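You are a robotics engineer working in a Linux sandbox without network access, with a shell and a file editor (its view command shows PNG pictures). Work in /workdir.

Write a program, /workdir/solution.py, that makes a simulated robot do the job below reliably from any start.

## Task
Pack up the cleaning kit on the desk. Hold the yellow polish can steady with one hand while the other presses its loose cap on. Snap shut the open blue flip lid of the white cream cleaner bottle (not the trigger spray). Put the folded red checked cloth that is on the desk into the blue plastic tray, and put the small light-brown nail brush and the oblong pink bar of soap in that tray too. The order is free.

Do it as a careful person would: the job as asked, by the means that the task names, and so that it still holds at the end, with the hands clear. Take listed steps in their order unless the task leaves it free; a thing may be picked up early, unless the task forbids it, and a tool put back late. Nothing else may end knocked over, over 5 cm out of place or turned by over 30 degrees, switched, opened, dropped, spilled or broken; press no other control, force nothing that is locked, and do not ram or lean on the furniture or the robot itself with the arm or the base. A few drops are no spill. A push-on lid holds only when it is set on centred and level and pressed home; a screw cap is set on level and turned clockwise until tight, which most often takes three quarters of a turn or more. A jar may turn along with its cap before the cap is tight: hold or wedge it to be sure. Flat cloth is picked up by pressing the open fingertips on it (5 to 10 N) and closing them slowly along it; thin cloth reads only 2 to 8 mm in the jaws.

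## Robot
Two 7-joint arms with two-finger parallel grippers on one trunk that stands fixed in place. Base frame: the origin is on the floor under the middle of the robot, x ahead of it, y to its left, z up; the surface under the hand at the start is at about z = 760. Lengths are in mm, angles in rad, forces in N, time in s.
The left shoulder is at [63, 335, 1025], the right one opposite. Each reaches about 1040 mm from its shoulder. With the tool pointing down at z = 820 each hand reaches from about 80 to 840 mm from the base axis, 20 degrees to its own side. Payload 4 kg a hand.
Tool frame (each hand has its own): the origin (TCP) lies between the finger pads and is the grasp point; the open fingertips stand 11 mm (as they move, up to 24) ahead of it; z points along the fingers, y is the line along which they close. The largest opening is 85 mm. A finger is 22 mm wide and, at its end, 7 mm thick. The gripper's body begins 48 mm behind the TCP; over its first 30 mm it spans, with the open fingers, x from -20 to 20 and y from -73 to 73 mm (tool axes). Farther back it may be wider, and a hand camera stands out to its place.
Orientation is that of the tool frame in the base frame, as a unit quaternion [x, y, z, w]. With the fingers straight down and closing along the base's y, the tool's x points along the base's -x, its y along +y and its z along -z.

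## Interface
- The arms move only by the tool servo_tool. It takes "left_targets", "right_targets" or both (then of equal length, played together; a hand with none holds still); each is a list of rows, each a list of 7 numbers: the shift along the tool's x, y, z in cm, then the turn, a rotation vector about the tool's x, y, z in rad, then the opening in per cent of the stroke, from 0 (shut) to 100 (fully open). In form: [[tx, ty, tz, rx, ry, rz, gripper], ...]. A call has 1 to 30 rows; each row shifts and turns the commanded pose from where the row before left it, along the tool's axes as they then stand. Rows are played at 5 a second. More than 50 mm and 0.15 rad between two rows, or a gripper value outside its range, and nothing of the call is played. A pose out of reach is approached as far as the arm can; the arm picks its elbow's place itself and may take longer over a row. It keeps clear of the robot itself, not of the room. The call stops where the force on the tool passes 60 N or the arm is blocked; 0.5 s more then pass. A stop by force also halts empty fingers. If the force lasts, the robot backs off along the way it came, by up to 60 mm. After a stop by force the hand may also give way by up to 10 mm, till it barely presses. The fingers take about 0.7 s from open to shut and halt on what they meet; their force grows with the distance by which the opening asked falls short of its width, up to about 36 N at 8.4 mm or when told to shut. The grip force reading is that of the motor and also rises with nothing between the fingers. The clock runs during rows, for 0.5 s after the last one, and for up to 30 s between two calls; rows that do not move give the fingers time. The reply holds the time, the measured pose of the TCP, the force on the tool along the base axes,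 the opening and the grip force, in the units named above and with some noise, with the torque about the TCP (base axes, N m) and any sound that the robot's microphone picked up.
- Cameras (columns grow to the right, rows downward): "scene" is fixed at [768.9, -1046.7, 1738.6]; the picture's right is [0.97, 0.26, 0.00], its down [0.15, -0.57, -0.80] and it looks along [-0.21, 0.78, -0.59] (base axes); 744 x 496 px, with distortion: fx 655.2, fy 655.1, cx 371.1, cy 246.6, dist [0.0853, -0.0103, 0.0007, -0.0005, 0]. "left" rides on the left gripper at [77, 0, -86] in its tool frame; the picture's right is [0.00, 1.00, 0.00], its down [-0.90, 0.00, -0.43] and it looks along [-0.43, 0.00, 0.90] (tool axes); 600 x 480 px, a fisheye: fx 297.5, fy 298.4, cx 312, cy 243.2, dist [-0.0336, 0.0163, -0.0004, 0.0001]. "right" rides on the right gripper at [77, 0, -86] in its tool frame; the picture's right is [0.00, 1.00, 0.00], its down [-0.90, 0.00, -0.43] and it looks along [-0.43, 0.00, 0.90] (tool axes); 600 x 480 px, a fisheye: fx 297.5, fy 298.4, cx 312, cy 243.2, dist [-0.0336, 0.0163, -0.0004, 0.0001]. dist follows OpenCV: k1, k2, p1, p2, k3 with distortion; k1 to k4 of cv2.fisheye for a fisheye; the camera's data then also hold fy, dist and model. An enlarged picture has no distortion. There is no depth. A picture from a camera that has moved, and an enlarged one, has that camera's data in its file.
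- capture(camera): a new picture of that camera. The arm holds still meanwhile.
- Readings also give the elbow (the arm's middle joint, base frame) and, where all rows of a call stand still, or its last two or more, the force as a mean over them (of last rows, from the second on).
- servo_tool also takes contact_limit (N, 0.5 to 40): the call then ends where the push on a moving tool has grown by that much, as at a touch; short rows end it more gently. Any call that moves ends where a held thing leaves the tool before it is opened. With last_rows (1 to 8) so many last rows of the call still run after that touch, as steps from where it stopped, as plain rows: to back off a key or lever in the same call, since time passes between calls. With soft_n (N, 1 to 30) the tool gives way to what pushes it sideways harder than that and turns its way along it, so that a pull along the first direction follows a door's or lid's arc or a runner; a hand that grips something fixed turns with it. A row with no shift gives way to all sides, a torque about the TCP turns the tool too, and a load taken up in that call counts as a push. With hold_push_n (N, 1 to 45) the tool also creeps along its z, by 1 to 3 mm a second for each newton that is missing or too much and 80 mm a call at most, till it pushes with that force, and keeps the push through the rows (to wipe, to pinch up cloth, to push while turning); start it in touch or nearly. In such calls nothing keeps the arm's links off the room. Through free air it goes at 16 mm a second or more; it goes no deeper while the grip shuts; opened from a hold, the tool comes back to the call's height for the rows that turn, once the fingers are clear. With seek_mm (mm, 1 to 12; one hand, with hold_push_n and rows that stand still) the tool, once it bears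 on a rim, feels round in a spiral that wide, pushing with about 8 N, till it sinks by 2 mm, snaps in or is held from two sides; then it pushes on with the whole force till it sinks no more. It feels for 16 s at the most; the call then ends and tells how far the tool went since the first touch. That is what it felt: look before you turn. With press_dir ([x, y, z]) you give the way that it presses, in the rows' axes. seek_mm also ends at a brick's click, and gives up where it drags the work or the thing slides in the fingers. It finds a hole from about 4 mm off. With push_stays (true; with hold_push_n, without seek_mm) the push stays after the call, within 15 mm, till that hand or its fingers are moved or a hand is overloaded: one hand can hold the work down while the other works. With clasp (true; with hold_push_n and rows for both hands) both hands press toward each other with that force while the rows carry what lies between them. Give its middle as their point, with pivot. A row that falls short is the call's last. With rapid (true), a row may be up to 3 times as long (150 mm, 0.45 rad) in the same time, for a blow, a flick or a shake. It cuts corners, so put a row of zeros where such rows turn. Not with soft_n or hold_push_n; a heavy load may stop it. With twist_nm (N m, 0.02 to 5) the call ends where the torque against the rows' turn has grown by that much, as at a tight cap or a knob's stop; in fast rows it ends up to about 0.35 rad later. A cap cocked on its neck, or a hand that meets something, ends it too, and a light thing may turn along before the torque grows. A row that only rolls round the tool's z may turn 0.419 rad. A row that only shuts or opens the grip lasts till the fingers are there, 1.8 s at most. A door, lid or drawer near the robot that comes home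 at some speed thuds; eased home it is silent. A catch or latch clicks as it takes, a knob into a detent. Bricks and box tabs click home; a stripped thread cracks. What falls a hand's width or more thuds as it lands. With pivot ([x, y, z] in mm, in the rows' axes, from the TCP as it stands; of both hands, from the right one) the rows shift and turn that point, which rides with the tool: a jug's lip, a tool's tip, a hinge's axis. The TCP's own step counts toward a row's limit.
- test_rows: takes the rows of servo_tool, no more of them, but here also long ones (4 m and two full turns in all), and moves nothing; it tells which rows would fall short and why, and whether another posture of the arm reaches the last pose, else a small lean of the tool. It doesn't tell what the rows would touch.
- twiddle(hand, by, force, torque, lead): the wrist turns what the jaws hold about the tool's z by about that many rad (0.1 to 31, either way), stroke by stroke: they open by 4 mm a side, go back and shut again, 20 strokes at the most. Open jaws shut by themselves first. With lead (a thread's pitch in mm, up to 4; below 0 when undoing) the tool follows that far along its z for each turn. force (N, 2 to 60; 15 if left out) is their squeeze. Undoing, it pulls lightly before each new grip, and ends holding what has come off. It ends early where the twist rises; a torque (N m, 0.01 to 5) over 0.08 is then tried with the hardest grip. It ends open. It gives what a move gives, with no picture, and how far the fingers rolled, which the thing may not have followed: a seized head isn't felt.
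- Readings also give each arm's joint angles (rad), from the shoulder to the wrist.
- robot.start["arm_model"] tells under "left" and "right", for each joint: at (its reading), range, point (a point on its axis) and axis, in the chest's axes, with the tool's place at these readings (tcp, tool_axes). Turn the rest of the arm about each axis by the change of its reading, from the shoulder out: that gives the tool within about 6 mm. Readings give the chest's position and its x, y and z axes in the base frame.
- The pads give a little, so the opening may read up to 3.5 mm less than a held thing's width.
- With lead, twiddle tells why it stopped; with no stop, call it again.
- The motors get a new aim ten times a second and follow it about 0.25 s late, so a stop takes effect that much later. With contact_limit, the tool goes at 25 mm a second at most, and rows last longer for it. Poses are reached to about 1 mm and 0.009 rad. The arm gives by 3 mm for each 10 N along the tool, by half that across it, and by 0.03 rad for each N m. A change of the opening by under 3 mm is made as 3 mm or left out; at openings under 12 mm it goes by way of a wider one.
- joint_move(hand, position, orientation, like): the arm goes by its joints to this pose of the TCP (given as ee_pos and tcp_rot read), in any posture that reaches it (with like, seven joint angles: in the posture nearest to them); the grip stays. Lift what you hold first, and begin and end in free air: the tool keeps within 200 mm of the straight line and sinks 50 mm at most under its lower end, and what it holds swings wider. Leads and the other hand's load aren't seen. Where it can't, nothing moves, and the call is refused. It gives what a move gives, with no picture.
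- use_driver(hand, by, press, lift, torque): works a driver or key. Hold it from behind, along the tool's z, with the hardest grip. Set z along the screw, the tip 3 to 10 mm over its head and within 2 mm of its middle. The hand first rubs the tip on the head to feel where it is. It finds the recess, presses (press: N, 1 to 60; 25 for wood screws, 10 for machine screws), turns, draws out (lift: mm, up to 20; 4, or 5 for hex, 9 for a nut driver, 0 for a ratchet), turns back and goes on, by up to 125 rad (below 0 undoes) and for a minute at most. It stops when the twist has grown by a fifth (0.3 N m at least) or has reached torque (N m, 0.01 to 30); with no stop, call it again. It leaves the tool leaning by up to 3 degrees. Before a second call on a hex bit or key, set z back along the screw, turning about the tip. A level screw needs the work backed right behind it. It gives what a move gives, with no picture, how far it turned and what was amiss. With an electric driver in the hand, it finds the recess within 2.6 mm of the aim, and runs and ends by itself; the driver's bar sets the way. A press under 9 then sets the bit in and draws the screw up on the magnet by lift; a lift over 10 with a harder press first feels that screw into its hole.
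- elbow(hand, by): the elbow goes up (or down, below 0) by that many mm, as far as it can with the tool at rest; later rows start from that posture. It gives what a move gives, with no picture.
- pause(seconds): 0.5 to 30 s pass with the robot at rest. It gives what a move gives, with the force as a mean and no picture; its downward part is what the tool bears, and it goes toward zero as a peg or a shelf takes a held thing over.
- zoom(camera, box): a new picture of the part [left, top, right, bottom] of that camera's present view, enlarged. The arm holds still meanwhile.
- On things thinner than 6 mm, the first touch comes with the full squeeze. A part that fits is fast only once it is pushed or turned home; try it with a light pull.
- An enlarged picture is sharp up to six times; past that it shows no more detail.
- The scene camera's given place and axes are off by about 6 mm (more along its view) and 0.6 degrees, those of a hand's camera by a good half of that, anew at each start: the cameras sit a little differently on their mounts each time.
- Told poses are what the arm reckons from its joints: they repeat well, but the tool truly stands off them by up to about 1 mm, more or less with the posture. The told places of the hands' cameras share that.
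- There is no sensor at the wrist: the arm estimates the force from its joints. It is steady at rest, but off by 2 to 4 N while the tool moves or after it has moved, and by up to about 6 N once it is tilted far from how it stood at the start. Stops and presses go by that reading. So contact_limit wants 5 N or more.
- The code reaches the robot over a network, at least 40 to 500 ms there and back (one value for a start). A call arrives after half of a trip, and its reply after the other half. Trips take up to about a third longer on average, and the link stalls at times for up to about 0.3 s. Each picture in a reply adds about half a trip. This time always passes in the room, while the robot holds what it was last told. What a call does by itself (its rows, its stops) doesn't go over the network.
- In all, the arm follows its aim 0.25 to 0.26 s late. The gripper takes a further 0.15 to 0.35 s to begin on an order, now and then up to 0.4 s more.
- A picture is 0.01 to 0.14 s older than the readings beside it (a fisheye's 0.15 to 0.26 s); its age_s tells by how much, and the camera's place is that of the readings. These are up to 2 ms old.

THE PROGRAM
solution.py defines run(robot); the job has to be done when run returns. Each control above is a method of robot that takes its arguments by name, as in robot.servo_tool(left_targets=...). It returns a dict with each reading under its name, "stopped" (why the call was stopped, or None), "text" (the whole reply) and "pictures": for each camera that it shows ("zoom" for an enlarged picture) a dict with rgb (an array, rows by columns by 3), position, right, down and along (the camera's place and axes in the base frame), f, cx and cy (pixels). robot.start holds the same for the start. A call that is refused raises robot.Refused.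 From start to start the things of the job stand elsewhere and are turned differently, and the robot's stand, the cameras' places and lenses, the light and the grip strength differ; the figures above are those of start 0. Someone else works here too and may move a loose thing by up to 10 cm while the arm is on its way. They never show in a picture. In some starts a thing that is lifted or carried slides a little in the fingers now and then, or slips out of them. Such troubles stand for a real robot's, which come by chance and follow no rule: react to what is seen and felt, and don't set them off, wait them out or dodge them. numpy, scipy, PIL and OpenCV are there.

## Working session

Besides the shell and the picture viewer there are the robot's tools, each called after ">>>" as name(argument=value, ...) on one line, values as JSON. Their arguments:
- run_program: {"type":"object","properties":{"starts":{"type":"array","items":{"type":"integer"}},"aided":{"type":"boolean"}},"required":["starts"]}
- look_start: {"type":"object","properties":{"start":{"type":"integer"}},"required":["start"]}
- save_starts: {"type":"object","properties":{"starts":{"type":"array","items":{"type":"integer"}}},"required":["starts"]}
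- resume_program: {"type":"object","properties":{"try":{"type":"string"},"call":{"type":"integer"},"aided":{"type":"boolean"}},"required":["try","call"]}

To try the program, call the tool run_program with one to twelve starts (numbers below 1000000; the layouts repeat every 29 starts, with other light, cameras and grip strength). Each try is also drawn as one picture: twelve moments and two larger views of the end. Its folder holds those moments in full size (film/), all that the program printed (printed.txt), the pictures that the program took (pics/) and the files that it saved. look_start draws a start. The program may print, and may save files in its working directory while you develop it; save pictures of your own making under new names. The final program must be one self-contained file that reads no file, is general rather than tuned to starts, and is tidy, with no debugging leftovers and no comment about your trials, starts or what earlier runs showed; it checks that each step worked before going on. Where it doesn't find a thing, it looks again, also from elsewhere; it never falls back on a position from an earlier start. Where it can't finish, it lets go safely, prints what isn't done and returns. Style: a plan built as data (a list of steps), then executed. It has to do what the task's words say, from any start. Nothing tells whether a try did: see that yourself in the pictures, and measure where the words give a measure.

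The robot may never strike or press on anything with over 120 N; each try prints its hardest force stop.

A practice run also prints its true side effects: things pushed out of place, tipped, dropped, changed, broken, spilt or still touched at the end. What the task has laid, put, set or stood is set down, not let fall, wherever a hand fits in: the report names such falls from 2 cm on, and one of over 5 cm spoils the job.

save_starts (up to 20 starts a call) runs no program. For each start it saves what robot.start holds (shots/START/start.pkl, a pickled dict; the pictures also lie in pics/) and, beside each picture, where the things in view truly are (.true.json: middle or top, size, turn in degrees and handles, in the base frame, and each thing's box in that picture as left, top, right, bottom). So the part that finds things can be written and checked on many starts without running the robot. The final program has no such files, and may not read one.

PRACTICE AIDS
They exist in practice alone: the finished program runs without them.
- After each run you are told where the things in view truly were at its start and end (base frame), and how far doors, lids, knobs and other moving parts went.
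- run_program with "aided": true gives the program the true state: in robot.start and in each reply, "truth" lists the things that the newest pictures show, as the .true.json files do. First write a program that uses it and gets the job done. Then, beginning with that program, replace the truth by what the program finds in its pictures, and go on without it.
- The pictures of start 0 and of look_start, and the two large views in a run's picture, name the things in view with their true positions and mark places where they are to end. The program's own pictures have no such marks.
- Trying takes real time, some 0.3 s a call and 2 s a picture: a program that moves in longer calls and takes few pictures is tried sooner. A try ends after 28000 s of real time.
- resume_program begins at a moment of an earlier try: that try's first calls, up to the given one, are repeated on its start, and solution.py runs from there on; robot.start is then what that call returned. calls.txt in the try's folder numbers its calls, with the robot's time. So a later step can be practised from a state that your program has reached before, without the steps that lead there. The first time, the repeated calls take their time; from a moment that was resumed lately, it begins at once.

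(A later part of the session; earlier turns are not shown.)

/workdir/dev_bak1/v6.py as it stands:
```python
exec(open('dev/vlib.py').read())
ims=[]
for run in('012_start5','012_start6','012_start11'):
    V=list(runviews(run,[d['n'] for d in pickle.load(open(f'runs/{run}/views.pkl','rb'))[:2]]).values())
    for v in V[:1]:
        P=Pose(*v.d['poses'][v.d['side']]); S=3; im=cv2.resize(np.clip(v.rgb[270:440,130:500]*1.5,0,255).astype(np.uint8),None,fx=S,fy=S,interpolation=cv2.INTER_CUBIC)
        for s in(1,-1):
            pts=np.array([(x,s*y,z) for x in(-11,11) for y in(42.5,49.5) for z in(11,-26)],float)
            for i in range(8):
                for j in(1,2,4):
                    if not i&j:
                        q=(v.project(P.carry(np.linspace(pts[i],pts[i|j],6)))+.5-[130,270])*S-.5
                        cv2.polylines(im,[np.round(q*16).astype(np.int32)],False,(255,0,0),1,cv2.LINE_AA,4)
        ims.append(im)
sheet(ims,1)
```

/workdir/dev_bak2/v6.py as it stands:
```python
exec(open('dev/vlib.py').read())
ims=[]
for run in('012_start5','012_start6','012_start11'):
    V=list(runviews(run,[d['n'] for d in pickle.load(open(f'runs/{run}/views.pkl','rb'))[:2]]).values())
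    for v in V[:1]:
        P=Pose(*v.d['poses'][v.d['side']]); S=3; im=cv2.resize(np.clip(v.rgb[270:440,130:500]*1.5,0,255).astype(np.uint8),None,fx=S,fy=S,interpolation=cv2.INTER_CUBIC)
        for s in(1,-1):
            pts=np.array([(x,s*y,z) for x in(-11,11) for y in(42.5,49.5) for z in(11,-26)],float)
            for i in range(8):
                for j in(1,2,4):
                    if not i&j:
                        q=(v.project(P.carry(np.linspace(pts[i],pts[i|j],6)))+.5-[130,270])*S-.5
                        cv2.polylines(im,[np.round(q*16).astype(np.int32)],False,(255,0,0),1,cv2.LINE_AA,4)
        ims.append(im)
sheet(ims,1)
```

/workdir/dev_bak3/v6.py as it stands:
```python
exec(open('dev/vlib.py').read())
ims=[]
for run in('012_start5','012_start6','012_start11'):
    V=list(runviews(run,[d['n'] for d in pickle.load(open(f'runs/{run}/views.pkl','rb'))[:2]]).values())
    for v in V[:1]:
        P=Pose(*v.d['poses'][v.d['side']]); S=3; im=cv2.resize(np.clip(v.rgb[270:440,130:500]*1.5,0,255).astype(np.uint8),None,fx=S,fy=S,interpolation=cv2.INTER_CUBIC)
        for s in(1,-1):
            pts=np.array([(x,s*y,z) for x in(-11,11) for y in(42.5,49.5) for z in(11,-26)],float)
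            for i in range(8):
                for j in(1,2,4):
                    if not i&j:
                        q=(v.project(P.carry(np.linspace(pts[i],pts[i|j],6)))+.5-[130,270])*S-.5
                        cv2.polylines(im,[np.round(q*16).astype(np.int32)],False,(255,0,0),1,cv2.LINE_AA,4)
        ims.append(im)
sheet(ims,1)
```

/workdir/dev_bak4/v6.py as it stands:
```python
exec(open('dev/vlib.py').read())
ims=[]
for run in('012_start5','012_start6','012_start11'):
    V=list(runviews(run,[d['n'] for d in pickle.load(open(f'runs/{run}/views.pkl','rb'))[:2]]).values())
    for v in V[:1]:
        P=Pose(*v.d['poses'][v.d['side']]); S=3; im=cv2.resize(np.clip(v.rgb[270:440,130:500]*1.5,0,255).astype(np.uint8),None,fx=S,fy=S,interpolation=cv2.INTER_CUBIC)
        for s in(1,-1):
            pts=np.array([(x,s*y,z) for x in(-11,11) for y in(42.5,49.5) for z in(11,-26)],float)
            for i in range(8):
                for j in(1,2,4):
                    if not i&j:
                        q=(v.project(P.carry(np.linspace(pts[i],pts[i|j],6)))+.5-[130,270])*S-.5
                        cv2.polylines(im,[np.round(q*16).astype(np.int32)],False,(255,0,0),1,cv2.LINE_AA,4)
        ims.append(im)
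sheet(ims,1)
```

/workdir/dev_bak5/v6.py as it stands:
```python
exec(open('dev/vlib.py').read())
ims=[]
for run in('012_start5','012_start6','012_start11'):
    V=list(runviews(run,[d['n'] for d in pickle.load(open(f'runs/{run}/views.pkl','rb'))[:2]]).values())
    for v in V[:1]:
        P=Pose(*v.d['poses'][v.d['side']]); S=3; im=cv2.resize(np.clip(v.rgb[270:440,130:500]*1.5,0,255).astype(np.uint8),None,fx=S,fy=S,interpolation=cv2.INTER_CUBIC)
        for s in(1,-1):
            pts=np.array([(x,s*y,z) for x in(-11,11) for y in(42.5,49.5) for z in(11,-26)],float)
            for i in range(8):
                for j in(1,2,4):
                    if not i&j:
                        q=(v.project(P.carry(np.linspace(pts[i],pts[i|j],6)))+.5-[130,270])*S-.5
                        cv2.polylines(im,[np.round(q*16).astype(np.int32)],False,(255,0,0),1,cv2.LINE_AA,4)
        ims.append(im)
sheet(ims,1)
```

>>> run_program(starts=[109,129,124,137], aided=true)

```text
start 109: the program ran to its end; ended at 628 s after 287 calls; force stops 0; side effects: none; picture: runs/030_start109/film.png
truly, at the start (base frame, mm): furniture polish can middle [804.0, 39.0, 857.0], turned 119.0 degrees; cream cleaner flip lid middle [620.0, -280.0, 987.0], turned to 80.0 degrees (shut 0.0, open 150.0); checked cloth middle [518.0, 227.0, 765.0], its own corners [[615.0, 131.0, 761.0], [603.0, 131.0, 768.0], [618.0, 173.0, 766.0], [614.0, 148.0, 764.0]], 25% lying open; blue plastic tray middle [473.0, -94.0, 790.0], turned 86.0 degrees; nail brush middle [823.0, 189.0, 777.0], turned 157.0 degrees; bar of soap middle [693.0, 291.0, 775.0], turned 57.0 degrees
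truly, at the end (base frame, mm): furniture polish can middle [804.0, 39.0, 857.0], turned 119.0 degrees; cream cleaner flip lid middle [620.0, -300.0, 970.0], turned to -0.0 degrees (shut 0.0, open 150.0); checked cloth middle [422.0, -89.0, 780.0], its own corners [[387.0, -157.0, 765.0], [393.0, -149.0, 766.0], [352.0, -152.0, 768.0], [348.0, -150.0, 766.0]], 18% lying open; blue plastic tray middle [473.0, -94.0, 790.0], turned 86.0 degrees; nail brush middle [513.0, -150.0, 782.0], turned -109.0 degrees; bar of soap middle [551.0, -66.0, 779.0], turned -34.0 degrees; cream cleaner middle [620.0, -300.0, 863.0], turned 0.0 degrees
truly, parts that move: cream cleaner flip lid turns from 0 (shut) to 150 (open) degrees: 80 at the start, -0 to 80 on the way, -0 at the end; spray bottle trigger turns from 0 (shut) to 20 (open) degrees: -0 at the start, -0 to -0 on the way, -0 at the end
#86 the left hand was stopped: r7 the held thing left the tool
#128 the brush is not where it was
#148 the brush is nowhere to be seen
#168 the brush is nowhere to be seen
#225 the brush is nowhere to be seen
#245 the brush is nowhere to be seen
#265 the brush is nowhere to be seen
#285 the brush is nowhere to be seen
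Not done: put the nail brush in the tray

start 129: the program ran to its end; ended at 308 s after 134 calls; force stops 0; side effects: none; picture: runs/030_start129/film.png
truly, at the start (base frame, mm): furniture polish can middle [737.0, 276.0, 857.0], turned -100.0 degrees; cream cleaner flip lid middle [620.0, -230.0, 987.0], turned to 80.0 degrees (shut 0.0, open 150.0); checked cloth middle [518.0, 277.0, 765.0], its own corners [[615.0, 181.0, 761.0], [603.0, 181.0, 768.0], [618.0, 223.0, 766.0], [614.0, 198.0, 764.0]], 25% lying open; blue plastic tray middle [417.0, 7.0, 790.0], turned -2.0 degrees; nail brush middle [849.0, -9.0, 777.0], turned -166.0 degrees; bar of soap middle [891.0, 214.0, 775.0], turned 22.0 degrees; cream cleaner middle [620.0, -250.0, 863.0], turned 0.0 degrees
truly, at the end (base frame, mm): furniture polish can middle [737.0, 276.0, 857.0], turned -99.0 degrees; cream cleaner flip lid middle [620.0, -250.0, 970.0], turned to -0.0 degrees (shut 0.0, open 150.0); checked cloth middle [419.0, 55.0, 779.0], its own corners [[522.0, 58.0, 770.0], [477.0, 19.0, 767.0], [507.0, 7.0, 793.0], [499.0, -9.0, 776.0]], 18% lying open; blue plastic tray middle [417.0, 7.0, 790.0], turned -2.0 degrees; nail brush middle [356.0, -48.0, 782.0], turned -38.0 degrees; bar of soap middle [434.0, -74.0, 779.0], turned -137.0 degrees; lid middle [737.0, 276.0, 950.0], turned -45.0 degrees; cream cleaner middle [620.0, -250.0, 863.0], turned 0.0 degrees; coaster middle [660.0, -690.0, 763.0], turned 0.0 degrees
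truly, parts that move: cream cleaner flip lid turns from 0 (shut) to 150 (open) degrees: 80 at the start, -0 to 80 on the way, -0 at the end; spray bottle trigger turns from 0 (shut) to 20 (open) degrees: -0 at the start, -0 to -0 on the way, -0 at the end
All done.

start 124: the program ran to its end; ended at 474 s after 182 calls; force stops 0; side effects: none; picture: runs/030_start124/film.png
truly, at the start (base frame, mm): furniture polish can middle [732.0, -226.0, 857.0], turned -81.0 degrees; cream cleaner flip lid middle [570.0, -280.0, 987.0], turned to 80.0 degrees (shut 0.0, open 150.0); checked cloth middle [468.0, 227.0, 765.0], its own corners [[565.0, 131.0, 761.0], [553.0, 131.0, 768.0], [568.0, 173.0, 766.0], [564.0, 148.0, 764.0]], 25% lying open; blue plastic tray middle [503.0, -97.0, 790.0], turned -7.0 degrees; nail brush middle [756.0, 148.0, 777.0], turned 93.0 degrees; bar of soap middle [782.0, 266.0, 775.0], turned 15.0 degrees; cream cleaner middle [570.0, -300.0, 863.0], turned 0.0 degrees
truly, at the end (base frame, mm): furniture polish can middle [732.0, -226.0, 857.0], turned -81.0 degrees; cream cleaner flip lid middle [570.0, -300.0, 970.0], turned to -0.0 degrees (shut 0.0, open 150.0); checked cloth middle [506.0, -47.0, 781.0], its own corners [[573.0, -84.0, 765.0], [569.0, -84.0, 766.0], [572.0, -119.0, 778.0], [573.0, -120.0, 767.0]], 17% lying open; blue plastic tray middle [503.0, -97.0, 790.0], turned -7.0 degrees; nail brush middle [446.0, -155.0, 781.0], turned 143.0 degrees; bar of soap middle [538.0, -167.0, 779.0], turned -52.0 degrees; cream cleaner middle [570.0, -300.0, 863.0], turned 0.0 degrees; lid middle [732.0, -226.0, 950.0], turned 20.0 degrees; spray bottle trigger middle [894.0, 294.0, 985.0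], turned to -0.0 degrees (shut 0.0, open 20.0); tumbler middle [770.0, -630.0, 806.0], turned 0.0 degrees
truly, parts that move: cream cleaner flip lid turns from 0 (shut) to 150 (open) degrees: 80 at the start, -0 to 80 on the way, -0 at the end; spray bottle trigger turns from 0 (shut) to 20 (open) degrees: -0 at the start, -0 to -0 on the way, -0 at the end
#62 the left hand was stopped: r3 the held thing left the tool
All done.

start 137: the program ran to its end; ended at 331 s after 137 calls; force stops 0; side effects: none; picture: runs/030_start137/film.png
truly, at the start (base frame, mm): furniture polish can middle [938.0, 210.0, 857.0], turned -104.0 degrees; cream cleaner flip lid middle [670.0, -280.0, 987.0], turned to 80.0 degrees (shut 0.0, open 150.0); checked cloth middle [568.0, 227.0, 765.0], its own corners [[665.0, 131.0, 761.0], [653.0, 131.0, 768.0], [668.0, 173.0, 766.0], [664.0, 148.0, 764.0]], 25% lying open; blue plastic tray middle [571.0, -60.0, 790.0], turned 80.0 degrees; nail brush middle [891.0, 111.0, 777.0], turned 112.0 degrees; bar of soap middle [831.0, 337.0, 775.0], turned -42.0 degrees; cream cleaner middle [670.0, -300.0, 863.0], turned 0.0 degrees
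truly, at the end (base frame, mm): furniture polish can middle [939.0, 210.0, 857.0], turned -104.0 degrees; cream cleaner flip lid middle [670.0, -300.0, 970.0], turned to -0.0 degrees (shut 0.0, open 150.0); checked cloth middle [519.0, -49.0, 781.0], its own corners [[492.0, -152.0, 771.0], [473.0, -89.0, 766.0], [444.0, -116.0, 786.0], [436.0, -105.0, 768.0]], 18% lying open; blue plastic tray middle [571.0, -60.0, 790.0], turned 80.0 degrees; nail brush middle [613.0, -116.0, 782.0], turned 80.0 degrees; bar of soap middle [655.0, -43.0, 779.0], turned -54.0 degrees; cream cleaner middle [670.0, -300.0, 863.0], turned 0.0 degrees
truly, parts that move: cream cleaner flip lid turns from 0 (shut) to 150 (open) degrees: 80 at the start, -0 to 80 on the way, -0 at the end; spray bottle trigger turns from 0 (shut) to 20 (open) degrees: -0 at the start, -0 to -0 on the way, -0 at the end
All done.
```

```bash
cd /workdir && ls runs/030_start109 && grep -n "" runs/030_start109/log.txt | sed -n '/nail brush/,$p' | cut -c1-200 | head -120
```

```text
calls.txt
film
film.png
log.txt
pics
printed.txt
solution.py
views.pkl
78:== carry_out put the nail brush in the tray cpu16
79:#78 t162 l 2 [566.3,68.6,880.1] [-39,12] F[1,-1,-2] w72.4 J[0.1,1.6,-0.1,0.8,0.3]   
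80:#79 t165 l 8 [790.3,203.8,867.3] [-23,24] F[-0,-1,-3] w72.4 J[0.1,1.1,-0.3,0.8,0.4]   
81:   see#80 brush 1 [825,189] -23  q0.91 err[2,-0] 0d z777 tilt0
82:#81 t168 l 10 14 [807.5,195.4,823.1] [-23,24] F[-2,-1,-2] w72.4 J[0.1,1,-0.3,0.7,0.4]   
83:   see#82 brush 1 [824,189] -22  q0.91 err[1,-0] 1d z777 tilt0
84:#83 t170 l 8 14 [822.1,189.9,786.4] [-21,24] F[0,-1,-2] w72.4 J[0.1,1,-0.3,0.7,0.4]   
85:#84 t172 l 2 [822.7,189.7,787.9] [-21,24] F[0,-2,-2] w35.6 J[0.1,1,-0.3,0.7,0.4]   
86:#85 t174 l 3 [822.4,189.8,831.9] [-21,24] F[-0,-2,-3] w35.6 J[0.1,0.9,-0.3,0.8,0.4]   [brush [-4,0,10] t0]
87:#86 t176 l 23 [709.5,108.2,899.8] [-57,24] F[0,-1,-2] w0.0 J[-0.2,1.2,-0.2,0.8,0.9] STOP r7 the held thing left the tool  [brush [-147,-25,69] t180]
88:TROUBLE the left hand was stopped: r7 the held thing left the tool
89:== let_go left cpu19
90:#87 t178 l 2 [709.5,108.2,900.1] [-57,24] F[0,-1,-2] w84.8 J[-0.2,1.2,-0.2,0.9,0.9]   [brush [-148,-25,68] t180]
91:== let_go right cpu19
92:== carry_out put the nail brush in the tray cpu19
93:#88 t182 l 14 [538.9,479.5,1130.7] [-5,14] F[1,-1,-2] w84.8 J[0.1,1.3,-0.2,1.4,0.5]   
94:#89 t184 r 5 [439.5,-339.5,1129.4] [5,36] F[0,-2,1] w85.2 J[-0.3,2,-0.4,0.8,0.5]   
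95:#90 t186 r swing [439.9,-339.2,1129.7] [5,36] F[0,0,2] w85.2 J[0,2,-0.2,0.8,0.3]   
96:#92 t190 l 11 [440.9,118.8,1130.2] [-5,36] F[-1,-2,-2] w84.8 J[-0.5,1.8,0.4,0.9,-0.8]   
97:#93 t192 l swing [440.3,120.2,1130.5] [-5,36] F[-1,-2,-1] w84.8 J[-0.1,1.8,0.5,0.9,-0.9]   
98:#95 t195 l 8 [640,299.7,1129.8] [-0,28] F[-1,-2,-2] w84.8 J[0.3,1.4,-0.1,1,0]   
99:#97 t198 r 9 [640.8,-139.4,1130.2] [5,28] F[-2,-1,0] w85.2 J[-0.3,1.2,0.3,1.1,-0.5]   
100:   see#98 can 4 [808,38] 0  q0.76 err[4,-1] z857 tilt0
101:   see#98 cap 4 [803,-141] 0  q0.90 err[3,-1] z786 tilt0
102:   see#98 bottle 4 [621,-301] 99 lid0 q0.86 err[1,-1] 9d z863 tilt0
103:   see#98 tray 4 [475,-95] -4  q0.89 err[2,-1] -0d z790 tilt0
104:   see#98 cloth 4 [432,-91] 90  [172,160,30] err[10,-2] z780 tiltNone
105:   see#98 soap 4 [551,-69] 147  q0.80 err[0,-3] 1d z779 tilt0
106:   see#98 brush 4 [673,210] -40 tip2 q0.84 err[1,-1] -0d z777 tilt180
107:#99 t206 r 11 [539.6,-481.9,1128.3] [5,14] F[0,1,2] w85.2 J[-0.2,1.3,-0,1.3,0.4]   
108:#100 t208 l 10 [579.8,111.3,879.9] [-11,12] F[0,-0,-2] w84.8 J[0.2,1.6,-0.1,0.7,-0.2]   
109:#102 t210 l 4 [600.7,225.2,880.5] [-11,12] F[0,-3,-1] w84.8 J[0.1,1.6,-0.1,0.7,0.1]   
110:#104 t212 l 4 [622.9,336.9,880] [-11,12] F[2,-3,-1] w84.8 J[0.1,1.6,-0.2,0.8,0.4]   
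111:   see#105 brush 3 [674,211] -39 tip2 q0.88 err[2,0] 1d z777 tilt180
112:#106 t216 r 1 [540.2,-480.1,1130.1] [5,14] F[0,-1,0] w85.2 J[-0.2,1.3,-0,1.4,0.4]   
113:#107 t217 l 2 [622.7,337.2,880] [-11,12] F[2,-3,-2] w72.0 J[0.1,1.6,-0.2,0.8,0.4]   
114:#108 t219 l 5 [674,211.8,874.8] [-40,-0] F[1,0,-2] w72.0 J[0,1,-0,1.2,0.5]   
115:   see#109 brush 1 [672,211] -38 tip2 q0.71 err[0,0] 2d z777 tilt180
116:#110 t222 l 11 14 [673,211.4,823.9] [-38,0] F[-1,-1,-0] w72.0 J[0,1.1,-0,1.1,0.5]   
117:   see#111 brush 1 [671,211] -38 tip2 q0.77 err[-1,-0] 2d z777 tilt180
118:#112 t225 l 8 14 [670.3,211,784.4] [-38,0] F[-0,-2,-0] w72.0 J[0,1.1,-0,1,0.5]   
119:#113 t227 l 2 [670,211,784.3] [-38,0] F[-1,-2,0] w36.0 J[0,1.1,-0,1,0.5]   
120:#114 t228 l 3 [669.8,210.8,829.6] [-38,0] F[-0,-3,-3] w36.0 J[0,1.1,-0,1.1,0.5]   [brush [1,-0,8] t180]
121:#115 t234 l 19 [513.4,-149,927.3] [-109,-0] F[1,-2,-1] w36.0 J[-0.2,0.7,0.2,1.5,1]   [brush [1,0,5] t180]
122:   see#117 tray 2 [473,-94] -4  q0.88 err[-0,0] -0d z790 tilt0
123:#118 t240 l 24 10 [512.9,-148.5,807.4] [-109,-0] F[-2,-1,-2] w36.0 J[-0.2,0.9,0.2,1.2,1]   [brush [0,-0,5] t180]
124:#119 t242 l 10 6 [513.3,-149,789.3] [-109,-0] F[-0,-2,-0] w36.0 J[-0.2,0.9,0.2,1.2,1] STOP r9 touch  [brush [1,-0,5] t180]
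125:#120 t244 l 2 [513.2,-149,789.2] [-109,-0] F[-0,-2,-1] w50.8 J[-0.2,0.9,0.2,1.2,1]   [brush [1,-0,7] t177]
126:#121 t245 l 5 [513.3,-148.7,863.6] [-109,-0] F[0,-2,-0] w50.8 J[-0.2,0.8,0.2,1.3,1]   
127:#122 t247 l 2 [513.5,-148.8,863.7] [-109,-0] F[0,-2,0] w85.2 J[-0.2,0.8,0.2,1.3,1]   
128:#123 t250 l 10 [378.4,-173.1,884.5] [-47,12] F[1,-0,-1] w85.2 J[0.1,1.4,0,0.8,-0.2]   
129:#125 t252 l 4 [461.5,-93.8,883.5] [-47,12] F[1,-1,-2] w85.2 J[0,1.5,-0,0.8,0]   
130:#127 t254 l 4 [546,-13.8,883.8] [-47,12] F[-0,-3,-1] w85.2 J[-0,1.4,-0,0.8,0.2]   
131:   see#128 brush 3 NONE {'centre': [513.0, -150.0, 782.0], 'yaw': -109.0, 'tilt': 177, 'foot_top_z': [764.0, 801.0], 'n': 128}    
132:TROUBLE the brush is not where it was
133:== let_go left cpu33
134:== let_go right cpu33
135:== carry_out put the nail brush in the tray cpu33
136:#129 t260 l 16 [537.1,478.1,1132.5] [-5,14] F[-0,-1,0] w85.2 J[0.3,1.3,-0.2,1.4,0.5]   
137:#130 t261 l 1 [540.5,479.4,1129.6] [-5,14] F[0,-2,1] w85.2 J[0.3,1.3,-0.2,1.4,0.5]   
138:#131 t263 r 5 [440,-339.9,1129.3] [5,36] F[1,-0,2] w85.2 J[-0.3,2,-0.3,0.8,0.5]   
139:#133 t267 l 11 [441.7,120.9,1131.3] [-5,36] F[0,-3,-1] w85.2 J[-0.4,1.8,0.4,0.9,-0.9]   
140:#134 t270 l swing [440.2,120,1129.4] [-5,36] F[0,-1,-1] w85.2 J[-0.1,1.8,0.5,0.9,-0.9]   
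141:#136 t273 l 8 [639.7,299.4,1130.9] [-0,28] F[-1,-2,-1] w85.2 J[0.3,1.4,-0.1,1,0]   
142:#138 t277 r 9 [640.1,-140.9,1131.9] [5,28] F[-0,0,1] w85.2 J[-0.7,1.2,0.5,1.1,-0.6]   
143:#139 t280 r swing [639.7,-140.1,1130.2] [5,28] F[0,-1,1] w85.2 J[-0,1.2,0.2,1.1,-0.3]   
144:   see#140 can 4 [807,37] 0  q0.76 err[3,-2] z857 tilt0
145:   see#140 cap 4 [803,-141] 0  q0.91 err[3,-1] z786 tilt0
146:   see#140 bottle 4 [621,-301] 101 lid2 q0.87 err[1,-1] 11d z863 tilt0
147:   see#140 tray 4 [475,-95] -4  q0.89 err[2,-1] -0d z790 tilt0
148:   see#140 cloth 4 [432,-91] 90  [172,156,30] err[10,-2] z780 tiltNone
149:   see#140 soap 4 [550,-69] -34  q0.81 err[-1,-3] 0d z779 tilt0
150:   see#140 brush 4 NONE {'centre': [513.0, -150.0, 782.0], 'yaw': -109.0, 'tilt': 177, 'foot_top_z': [764.0, 801.0], 'n': 140}    
151:#141 t287 r 8 [400,-201.1,1130] [20,8] F[1,0,1] w85.2 J[-0.1,1.6,0,1.4,-0]   
152:#143 t291 l 7 [400.4,260.3,1130.2] [-20,8] F[-1,-1,-0] w85.2 J[0.2,1.6,-0,1.4,0.2]   
153:#145 t294 r 10 [730.4,-299.3,1129.4] [10,32] F[-0,-0,1] w85.2 J[0,1.1,-0.1,1,0.2]   
154:#147 t298 l 11 [728.7,89.7,1129.5] [-15,36] F[0,-1,-2] w85.2 J[0.2,1.1,-0.1,0.9,-0]   
155:   see#148 brush 8 NONE {'centre': [513.0, -150.0, 782.0], 'yaw': -109.0, 'tilt': 177, 'foot_top_z': [764.0, 801.0], 'n': 148}    
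156:   see#148 brush 4 NONE {'centre': [513.0, -150.0, 782.0], 'yaw': -109.0, 'tilt': 177, 'foot_top_z': [764.0, 801.0], 'n': 148}    
157:TROUBLE the brush is nowhere to be seen
158:== let_go left cpu44
159:== let_go right cpu44
160:== carry_out put the nail brush in the tray cpu44
161:#149 t305 l 13 [537.4,478.7,1129.1] [-5,14] F[-0,-2,-1] w85.2 J[0.3,1.3,-0.2,1.4,0.5]   
162:#150 t309 r 8 [540.8,-480,1129.7] [5,14] F[0,1,0] w85.2 J[0.1,1.3,-0.2,1.4,0.5]   
163:#151 t311 r 5 [439.2,-339.1,1128.7] [5,36] F[1,-1,0] w85.2 J[-0,2,-0.2,0.8,0.3]   
164:#153 t314 l 11 [442.5,118.9,1128.4] [-4,36] F[1,0,-3] w85.2 J[-0.4,1.8,0.5,0.9,-0.9]   
165:#154 t317 l swing [440,119.8,1130.1] [-5,36] F[0,-1,-2] w85.2 J[-0.1,1.8,0.5,0.9,-0.9]   
166:#156 t320 l 8 [639.8,300.8,1129.5] [0,28] F[-2,-2,-2] w85.2 J[0.3,1.4,-0.1,1,0]   
167:#158 t324 r 9 [640.3,-141.7,1132] [5,28] F[0,2,1] w85.2 J[-0.4,1.2,0.3,1.1,-0.5]   
168:   see#159 can 4 [807,39] 0  q0.77 err[3,-0] z857 tilt0
169:   see#159 cap 4 [803,-141] 0  q0.91 err[3,-1] z786 tilt0
170:   see#159 bottle 4 [621,-301] 96 lid0 q0.86 err[1,-1] 6d z863 tilt0
171:   see#159 tray 4 [475,-95] -4  q0.89 err[2,-1] -0d z790 tilt0
172:   see#159 cloth 4 [430,-91] 90  [172,160,30] err[8,-2] z780 tiltNone
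173:   see#159 soap 4 [549,-68] 150  q0.80 err[-2,-2] 4d z779 tilt0
174:   see#159 brush 4 NONE {'centre': [513.0, -150.0, 782.0], 'yaw': -109.0, 'tilt': 177, 'foot_top_z': [764.0, 801.0], 'n': 159}    
175:#160 t332 r 8 [400.3,-198.5,1130] [20,8] F[1,-1,1] w85.2 J[-0.4,1.6,0,1.4,-0]   
176:#161 t334 r swing [399.9,-199.7,1130.1] [20,8] F[1,-0,1] w85.2 J[-0,1.6,0,1.4,-0]   
177:#163 t336 l 7 [399.3,259.3,1128.9] [-20,8] F[1,0,-0] w85.2 J[0.2,1.6,-0,1.4,0.2]   
178:#165 t340 r 10 [731.7,-299.9,1131.2] [10,32] F[-0,-0,-0] w85.2 J[0.1,1.1,-0.2,1,0.3]   
179:#167 t344 l 11 [731.1,90.7,1131.5] [-15,36] F[-0,-1,-2] w85.2 J[0.2,1,-0.1,0.9,-0.1]   
180:   see#168 brush 8 NONE {'centre': [513.0, -150.0, 782.0], 'yaw': -109.0, 'tilt': 177, 'foot_top_z': [764.0, 801.0], 'n': 168}    
181:   see#168 brush 4 NONE {'centre': [513.0, -150.0, 782.0], 'yaw': -109.0, 'tilt': 177, 'foot_top_z': [764.0, 801.0], 'n': 168}    
182:TROUBLE the brush is nowhere to be seen
183:== let_go left cpu57
184:== let_go right cpu57
185:== carry_out press the cap on the can cpu57
186:#169 t351 r 8 [538.1,-479.2,1129.1] [5,14] F[1,1,2] w85.2 J[0.2,1.3,-0.2,1.4,0.5]   
187:#170 t355 l 13 [541,479.7,1129.9] [-5,14] F[0,1,-1] w85.2 J[0.3,1.3,-0.2,1.4,0.5]   
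188:#171 t364 l swing [699.8,380.5,1129.8] [4,88] F[-0,-3,-4] w85.2 J[-0,2.2,0,-1,0]   
189:#172 t368 l 12 [689.3,57.9,890.1] [-10,85] F[-2,-2,-2] w85.2 J[-0.2,2,-0.4,-1.5,0.2]   
190:   see#173 can 1 [814,37] 0  q0.87 err[10,-2] z857 tilt0
191:   edge can [805.4,38.4,921.5] err [1.4,-0.6,1.5]
192:#174 t372 l 12 14 [745.4,47.2,882.4] [-10,85] F[-1,-2,-2] w85.2 J[-0.1,1.8,-0.4,-1.3,0.2]   
193:   see#175 can 1 [811,38] 0  q0.89 err[7,-1] z857 tilt0
194:   edge can [803.7,39.1,922] err [-0.3,0.1,2]
195:#176 t375 l 12 14 [803.6,39.1,877.8] [-9,85] F[-3,-1,-2] w85.2 J[-0.1,1.6,-0.3,-1.2,0.2]   
196:#177 t377 l 2 [803.9,39.1,878.1] [-10,85] F[-3,-1,-2] w56.4 J[-0.1,1.6,-0.3,-1.2,0.2]   
197:#178 t382 r 16 [758.1,-153.3,869.1] [15,31] F[2,0,2] w85.2 J[0.1,1.4,-0.2,0.4,0.1]   
```

```bash
cd /workdir && cat dev/p2_vision.py; cat dev/v6.py
```

```text
# --------------------------------------------------------------------------- pictures

def between(x, low, high, soft):
    """1 well inside the range and 0 well outside it."""
    return np.clip(np.minimum(x - low, high - x) / soft + 0.5, 0, 1)


# A view's u and v are log(R/G) and log(B/G), less those of the desk in the same camera.
def pink(c):
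    return (between(c.u - 0.08 * c.shade, 0.09 - 0.18 * c.clipped, 0.42, 0.05)
            * between(c.v - 0.35 * c.u + 0.11 * c.shade, 0.105, 0.3 + 0.05 * c.clipped, 0.03))


def red(c):
    return between(c.u, 0.02 - 0.07 * c.clipped, 1.6, 0.04) * between(c.v - 0.14 * c.u, 0.055, 0.175, 0.03)


def wood(c):
    return (between(c.u + 0.2 * c.v, 0.04 - 0.18 * c.clipped, 0.22, 0.03)
            * between(c.v, -0.62, -0.11 + 0.04 * c.clipped, 0.06))


def yellow(c):
    return between(c.u + 0.1 * c.v, -0.18, 0.05, 0.04) * between(c.v, -9, -0.27, 0.2)


def deep_yellow(c):
    return between(c.u + 0.1 * c.v, -0.3, 0.07 + 0.3 * c.shade, 0.04) * between(c.v, -9, -0.55, 0.25)


def light_blue(c):
    return between(c.u, -1.0, -0.24, 0.08) * between(c.v + 0.55 * c.u, 0.0, 0.265, 0.04)


def dark_blue(c):
    return (between(c.u, -2.5, -0.13, 0.05)
            * between(c.v + 0.4 * c.u + 0.6 * np.maximum(c.u + 0.33, 0), 0.335, 1.5, 0.05))


def white(c):
    return between(c.u, -0.17, -0.035, 0.03) * between(c.v, 0.04, 0.25, 0.04)


def desk_brown(c):
    return between(c.u, -0.045, 0.06, 0.02) * between(c.v, -0.12, 0.06, 0.02)


COLOURS = {"tray": light_blue, "cloth": red, "soap": pink, "brush": wood, "can": yellow,
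           "cap": deep_yellow, "bottle": dark_blue}
TALL = ("can", "cap", "bottle")         # things that may hide others
LOW = ("soap", "brush", "cap")          # things that the tray's walls may hide


class View:
    """A picture with its camera's geometry and its colour maps."""

    def __init__(self, picture, tint=None, balls=None, shift=0.0):
        self.origin = np.array(picture["position"], float) + shift
        self.axes = Rotation.from_matrix([picture["right"], picture["down"], picture["along"]]).as_matrix()
        self.focal = np.array([picture["f"], picture.get("fy", picture["f"])])
        self.centre = np.array([picture["cx"], picture["cy"]]) - 0.5
        self.fisheye = picture.get("model") == "fisheye"
        self.dist = np.array(picture.get("dist", np.zeros(5)), float)
        rgb = cv2.GaussianBlur(np.asarray(picture["rgb"], np.float32), (0, 0), 0.8) + 4
        self.light = rgb.mean(axis=2)
        self.u, self.v = np.log(rgb[..., 0] / rgb[..., 1]), np.log(rgb[..., 2] / rgb[..., 1])
        self.tint = self.desk_tint() if tint is None else tint
        self.u -= self.tint[0]
        self.v -= self.tint[1]
        self.yellowness = np.sqrt(np.maximum(rgb[..., :2].min(axis=2) - rgb[..., 2] / math.exp(self.tint[1]), 0) + 2)
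        self.shade = np.clip(2.4 - 3 * self.light / self.tint[2], 0, 1)
        self.clipped = np.clip((rgb[..., 0] - 250) / 6, 0, 1)   # where the red is more than the camera can take
        self.glare = np.clip(5 * self.light / self.tint[2] - 6.3, self.clipped, 1)
        self.lit = np.clip((rgb.max(axis=2) - 17) / 9, 0, 1)
        self.open = self.lit * self.free_of(balls)
        self.maps = {}

    def project(self, points):
        q = (points - self.origin) @ self.axes.T
        k = self.dist
        if self.fisheye:
            r = np.hypot(q[..., :1], q[..., 1:2]) + 1e-9
            t = np.arctan2(r, q[..., 2:])
            flat = q[..., :2] / r * t * np.polyval([k[3], k[2], k[1], k[0], 1], t * t)
        else:
            flat = q[..., :2] / np.maximum(q[..., 2:], 1e-3)
            r2 = np.minimum((flat ** 2).sum(axis=-1, keepdims=True), 3)
            flat = flat * np.polyval([k[4], k[1], k[0], 1], r2)
        return flat * self.focal + self.centre

    def rays(self, pixels):
        flat = (pixels - self.centre) / self.focal
        k = self.dist
        r = t = np.linalg.norm(flat, axis=-1, keepdims=True) + 1e-9
        for _ in range(6):
            t = r / np.polyval([k[3], k[2], k[1], k[0], 1] if self.fisheye else [k[4], k[1], k[0], 1], t * t)
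        t = t if self.fisheye else np.arctan(t)
        return np.concatenate([flat / r * np.sin(t), np.cos(t)], axis=-1) @ self.axes

    def sample(self, image, points):
        """The image where a two-dimensional array of points shows; 0 beyond its edges."""
        return cv2.remap(image.astype(np.float32), self.project(points).astype(np.float32), None, cv2.INTER_LINEAR)

    def desk_tint(self):
        """The bare desk's u, v and brightness."""
        colours = self.sample(np.dstack([self.u, self.v, self.light]), level(DESK, (400, 900), (-600, 400), 10))
        colours = colours[(colours[..., 0] > 0) & (colours[..., 1] < 0) & (colours[..., 2] > 45)]
        return colours[np.linalg.norm((colours - np.median(colours, axis=0))[:, :2], axis=1) < 0.05].mean(axis=0)

    def free_of(self, balls):
        """1 where the picture is not covered by the balls (x, y, z, radius) that stand for the robot."""
        height, width = self.light.shape
        if balls is None:
            return np.ones((height, width), np.float32)
        rays = self.rays(np.dstack(np.meshgrid(np.arange(1.5, width, 4), np.arange(1.5, height, 4))))
        offset = balls[:, :3] - self.origin
        far = np.linalg.norm(offset, axis=1)
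        ahead = (far > balls[:, 3] + 25) & (offset @ self.axes[2] > 0)
        edge = np.sqrt(1 - ((balls[ahead, 3] + 1.5) / far[ahead]) ** 2)
        covered = (rays @ unit(offset[ahead]).T > edge).any(axis=-1)
        return cv2.resize(1 - covered.astype(np.float32), (width, height))

    def colour(self, test):
        if test not in self.maps:
            self.maps[test] = (test(self) * self.lit).astype(np.float32)
        return self.maps[test]

    def telling(self, test):
        """How far each pixel can tell whether this colour is there."""
        return np.maximum(self.open * (1 - 0.85 * self.glare), self.colour(test))


def level(z, xs, ys, step):
    """A level grid of points; its rows run along x."""
    return stacked(np.arange(*xs, step)[:, None], np.arange(*ys, step), z)


def mount_error(view, tool):
    """How far a hand's camera sits off its told place, in the tool's axes: the shift that best lays
    the edges of the dark pads of the open fingers on the picture."""
    along = np.linspace(-22, 7, 8)
    edges = [((11, 44.3, z), (0, 1, 0)) for z in along] + [((-11, 42.7, z), (-1, 0, 0)) for z in along]
    edges += [((11, 50, z), (0, -1, 0)) for z in along[:4]]
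    edges += [((x, 42.7, 11), (0, 0, 1)) for x in np.linspace(-8, 8, 6)]
    points, outward = np.swapaxes(np.vstack([edges, np.multiply(edges, [1, -1, 1])]), 0, 1)
    light, best = np.log(view.light + 10), np.zeros(3)
    for step, count in ((1.2, 13), (0.25, 5)):
        shifts = best + step * np.column_stack(grid(*[np.arange(-count, count + 1)] * 3))
        inside, outside = (view.sample(light, tool.carry(points + mm * outward) - (shifts @ tool.R.T)[:, None])
                           for mm in (-0.9, 0.9))
        best = shifts[np.argmax(np.tanh(outside - inside).mean(axis=1))]
    return best


def past_walls(others, feet, eye, spots):
    """Which lines of sight come down on the same side of the tray's walls as low things at these feet lie."""
    tray = next((other for other in others if other.kind == "tray"), None)
    if tray is None:
        return True
    length, width, height = tray.size
    rim = eye + (spots - eye) * (DESK + height - eye[2]) / np.minimum((spots - eye)[..., 2:], -0.01)
    through = plan_distance(tray.local(rim), (length / 2, width / 2), tray.corner) < 0
    return through == (plan_distance(tray.local(feet), TRAY_FLOOR, 12) < 8)


class Window:
    """The part of a view round a thing, redrawn without distortion, to lay the thing's outline on."""
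    PIXELS = 200

    def __init__(self, view, thing, others, slack):
        points = np.vstack([part for part, _ in coloured_parts(thing)])
        middle = points.mean(axis=0)
        self.origin, self.far = view.origin, np.linalg.norm(middle - view.origin)
        along = unit(unit(points - view.origin).mean(axis=0))
        across = unit(np.cross(view.axes[1], along))
        self.axes = np.array([across, np.cross(along, across), along])
        q = (points - view.origin) @ self.axes.T
        half = min(np.abs(q[:, :2] / np.maximum(q[:, 2:], 1)).max() + slack / self.far, 1.5)
        self.focal = self.PIXELS / 2 / half
        ticks = (np.arange(self.PIXELS) - self.PIXELS / 2) / self.focal
        spots = view.origin + np.dstack([*np.meshgrid(ticks, ticks), np.ones((self.PIXELS,) * 2)]) @ self.axes
        free = 1 - self.cover([other.shaped(SHAPES[other.kind]) for other in others if other.kind in TALL])
        if thing.kind in LOW:
            free *= past_walls(others, thing.foot, view.origin, spots)
        seen = view.sample(view.open, spots) * free
        self.shows = view.sample(view.colour(COLOURS[thing.kind]), spots) * free
        pale = view.sample(view.colour(white), spots) * seen
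        lacks = seen * (1 - self.shows) * (1 - 0.85 * view.sample(view.glare, spots))
        self.hits = np.dstack([self.shows, 0.5 * self.shows + 0.1 * pale, 0.5 * pale, self.shows])
        self.misses = np.dstack([lacks, 0.3 * lacks * (1 - pale), 0.5 * (seen - pale + self.shows), 0 * lacks])
        self.worth = self.hits - self.misses

    def paint(self, parts):
        image = np.zeros((self.PIXELS, self.PIXELS, 4), np.float32)
        for points, paint in parts:
            q = (points - self.origin) @ self.axes.T
            if q[:, 2].min() > 5:
                pixels = np.clip(q[:, :2] / q[:, 2:] * self.focal + self.PIXELS / 2, -2000, 2000)
                cv2.fillConvexPoly(image, cv2.convexHull(np.round(pixels * 16).astype(np.int32)), paint, shift=4)
        return image

    def cover(self, solids):
        return self.paint([(points, PLAIN) for points in solids])[..., 0]

    def match(self, parts):
        """Area (mm2) of the outline that shows the colour, less the area that plainly does not."""
        return float(np.vdot(self.paint(parts), self.worth)) * (self.far / self.focal) ** 2

    def tally(self, parts):
        """For each paint, the area (mm2) that is as it should be, the area that is not, and the whole."""
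        image, whole = self.paint(parts), self.cover([points for points, _ in parts])
        rim = cv2.distanceTransform((whole == 0).astype(np.uint8), cv2.DIST_L2, 3) < 12 * self.focal / self.far
        hits, misses = ((image * maps).sum(axis=(0, 1)) for maps in (self.hits, self.misses))
        areas = image.sum(axis=(0, 1))
        misses[0] += np.vdot(rim - whole, self.shows) * areas[0] / max(whole.sum(), 1)
        return np.array([hits, misses, areas]) * (self.far / self.focal) ** 2


# --------------------------------------------------------------------------- finding things

FREEDOMS = {"tray": "xyw", "soap": "xyw", "brush": "xyw", "can": "xy", "cap": "xy", "bottle": "xywl"}
STANCES = {"soap": [(1, 180)], "brush": [(1, 360), (2, 180), (3, 360)], "cap": [(1, 180)]}   # after a fall: tip, yaws
LEVERS = {"tray": 130, "soap": 35, "brush": 35, "cap": 28, "bottle": 25}
# Circles on which a thing shows these colours however it is turned: radius, height, and 1 if they face outward.
PROBES = {"tray": [(light_blue, 110, 50, 0)], "soap": [(pink, 15, 18, 0)], "brush": [(wood, 10, 26, 0)],
          "cap": [(deep_yellow, 15, 30, 0)], "bottle": [(dark_blue, 10, 200, 0), (white, 24, 165, 0)],
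          "can": [(yellow, 28, 152, 1), (white, 12, 178, 0)]}
AGREEMENT = {"tray": 0.55, "soap": 0.7, "brush": 0.5, "can": 0.4, "cap": 0.6, "bottle": 0.55}


def nudged(thing, freedom, mm):
    """The thing shifted (x, y), turned (w) or with its lid swung (l)."""
    if freedom in "xy":
        return replace(thing, foot=thing.foot + mm * np.eye(3)["xy".index(freedom)])
    angle = mm / LEVERS[thing.kind]
    if freedom == "w":
        return replace(thing, yaw=thing.yaw + angle)
    return replace(thing, lid=float(np.clip(thing.lid + angle, 0, rad(150))))


def match(thing, windows):
    parts = coloured_parts(thing)
    return sum(window.match(parts) for window in windows)


def fitted(thing, windows, steps):
    """The pose near this one whose outline fits the windows best."""
    freedoms = "xyw" if thing.tipped else FREEDOMS[thing.kind]
    moves = [((f, sign),) for f in freedoms for sign in (1, -1)]
    moves += [((f, s), (g, t)) for f, g in itertools.combinations(freedoms, 2) for s in (1, -1) for t in (1, -1)]
    best = match(thing, windows)
    for step in steps:
        for _ in range(25):
            for move in moves:
                candidate = thing
                for freedom, sign in move:
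                    candidate = nudged(candidate, freedom, sign * step)
                score = match(candidate, windows)
                if score > best:
                    thing, best = candidate, score
                    moves.insert(0, moves.pop(moves.index(move)))
                    break
            else:
                break
    return thing


def agreement(thing, windows):
    """How well the colours fill the outline and end there (0 to 1), and how much of it was seen."""
    hits, misses, areas = sum(window.tally(coloured_parts(thing)) for window in windows)
    one_view = areas / len(windows) + 1
    shares = hits / (hits + misses + 0.05 * one_view)
    quality = (shares[0] * shares[2]) ** 0.5 if thing.kind in ("can", "bottle") else shares[0]
    return quality, (hits[0] + misses[0]) / one_view[0]


def likely_places(kind, views, others, xs, ys):
    """Where on the desk the views show the kind's colours, the likeliest first."""
    spots = level(DESK, xs, ys, 8)
    score = 1
    for test, radius, height, outward in PROBES[kind]:
        shows, seen = 0, 1.5
        for view in views:
            maps = np.dstack([view.colour(test), view.telling(test)])
            toward = unit(view.origin - spots - height * UP)
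            unhidden = past_walls(others, spots, view.origin, spots + height * UP) if kind in LOW else 1
            for probe in ring(2 * radius, 2 * radius, radius, height)[::5]:
                weight = np.clip(2 * toward[..., :2] @ probe[:2] / radius - 0.3, 0, 1) if outward else unhidden
                layers = view.sample(maps, spots + probe)
                shows, seen = shows + weight * layers[..., 0], seen + weight * layers[..., 1]
        score = score * ndimage.gaussian_filter(shows / seen, 0.8) ** (1 / len(PROBES[kind]))
    peaks = (score == ndimage.maximum_filter(score, 7)) & (score > max(0.08, 0.4 * score.max()))
    return spots[peaks][np.argsort(-score[peaks])[:5]]


def first_guesses(kind, foot, fallen):
    """Groups of poses at this place; the best of each group is worth fitting."""
    if kind == "bottle":
        return [[Thing(kind, foot, rad(quarter + yaw), rad(lid)) for yaw in (-30, 0, 30) for lid in lids]
                for quarter in (0, 90, 180, 270) for lids in ((0, 20), (55, 80, 110, 140))]
    stances = [(0, 1 if kind in ("can", "cap") else 180)] + (STANCES.get(kind, []) if fallen else [])
    return [[Thing(kind, foot, rad(yaw), tipped=tipped) for yaw in range(first, min(first + 90, yaws), 15)]
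            for tipped, yaws in stances for first in range(0, yaws, 90)]


def find(kind, views, others=(), near=None, fallen=False):
    """The thing of this kind in the views, or None; with near, only round that earlier sighting."""
    xs, ys = ((250, 1080), (-620, 600)) if near is None else [(c - 150, c + 150) for c in near.foot[:2]]
    if kind == "cloth":
        return find_cloth(views, xs, ys)
    starts = [(first_guesses(kind, foot, fallen), 0) for foot in likely_places(kind, views, others, xs, ys)]
    if near is not None:
        starts.insert(0, ([[near]] + (first_guesses(kind, near.foot, fallen) if fallen else []), 0.15))
    best, highest = None, -np.inf
    for groups, credit in starts:
        windows = [Window(view, groups[0][0], others, 45) for view in views]
        guesses = [max(group, key=lambda t: match(t, windows)) for group in groups]
        thing = max((fitted(guess, windows, (10, 4)) for guess in guesses), key=lambda t: match(t, windows))
        windows = [Window(view, thing, others, 20) for view in views]
        thing = fitted(thing, windows, (2, 0.7))
        quality, seen = agreement(thing, windows)
        score = match(thing, windows) if kind == "bottle" else quality + credit
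        inside = xs[0] < thing.foot[0] < xs[1] and ys[0] < thing.foot[1] < ys[1]
        if inside and quality + credit > AGREEMENT[kind] and seen > 0.2 and score > highest:
            best, highest = thing, score
    return best


def yellow_edge(view, guess, begins):
    """The middle of the level circle near guess at which the can's band ends, or the cap begins, seen
    from the side.  The bearings of the two flanks give the axis, the front gives the height."""
    radius = 27.0
    under, way = view.origin * [1, 1, 0] + guess[2] * UP, (guess - view.origin) * [1, 1, 0]
    far = np.linalg.norm(way)
    turns, rises = np.arange(-0.7, 0.7, 0.002), np.linspace(*((1, 11) if begins else (-15, -3)), 16)
    fan = under + spin(2, turns) @ unit(way) * math.sqrt(far ** 2 - radius ** 2)
    across = view.sample(view.yellowness, fan + rises[:, None, None] * UP).mean(axis=0)
    slope = ndimage.gaussian_filter1d(across, 2, order=1)
    middles, ranges = (turns[:, None] + turns) / 2, radius / np.sin(np.maximum(turns - turns[:, None], 1e-3) / 2)
    strength = np.sqrt(np.maximum(slope[:, None], 0) * np.maximum(-slope, 0))
    surprise = 1 + (middles * far / 10) ** 2 + ((ranges - far) / 15) ** 2
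    best = np.unravel_index(np.argmax(strength / surprise), ranges.shape)
    if strength[best] < 0.13 or abs(ranges[best] - far) > 25:
        raise Trouble("the yellow outline is not clear")
    ahead, rises = spin(2, middles[best]) @ unit(way), np.arange(-14, 14, 0.25)
    axis = under + ranges[best] * ahead
    front = axis - radius * spin(2, rad(np.arange(-50, 51, 5))) @ ahead + rises[:, None, None] * UP
    slope = ndimage.gaussian_filter1d(view.sample(view.yellowness, front).mean(axis=1), 3, order=1)
    return axis + rises[np.argmax(slope if begins else -slope)] * UP


def find_cloth(views, xs, ys):
    """The largest patch of red and white checks."""
    step = 4
    spots = level(DESK + 12, xs, ys, step)
    shows = sum(view.sample(view.colour(red), spots) for view in views)
    seen = sum(view.sample(view.telling(red), spots) for view in views)
    mask = (ndimage.gaussian_filter(shows / (seen + 0.1), 1.2) > 0.4).astype(np.uint8)
    mask = cv2.morphologyEx(mask, cv2.MORPH_CLOSE, np.ones((3, 3)))
    mask = cv2.morphologyEx(mask, cv2.MORPH_OPEN, np.ones((4, 4)))
    contours = cv2.findContours(mask, cv2.RETR_EXTERNAL, cv2.CHAIN_APPROX_NONE)[0]
    patch = max(contours, key=cv2.contourArea, default=None)
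    if patch is None or cv2.contourArea(patch) * step ** 2 < 95 ** 2:
        return None
    middle, sides, angle = cv2.minAreaRect(spots[patch[:, 0, 1], patch[:, 0, 0], :2].astype(np.float32))
    return Thing("cloth", np.array([*middle, DESK]), rad(angle), extent=(*sides, SIZES["cloth"][2]))
import sys,pickle,cv2,numpy as np
ims=[]
for a in sys.argv[1:]:
    run,n=a.split(':'); import glob; V=pickle.load(open(glob.glob(f'runs/{run}/views.pkl')[0],'rb')); v=min(V,key=lambda v:abs(v['n']-int(n)))
    im=cv2.imdecode(v['jpg'],1)[...,::-1].copy(); im=cv2.resize(im,(450,360),interpolation=cv2.INTER_AREA); cv2.putText(im,f"{run} {v['n']}",(8,350),0,.6,(0,255,255),2); ims.append(im)
while len(ims)%3: ims.append(np.zeros_like(ims[0]))
cv2.imwrite('view/a.png',np.vstack([np.hstack(ims[i:i+3]) for i in range(0,len(ims),3)]))
```

```bash
cd /workdir && python3 dev/v6.py 030_start109:124 030_start109:126 030_start109:128 030_start109:132 030_start109:135 030_start109:140 030_start109:142 030_start109:146 030_start109:111
```

```text
(no output)
```

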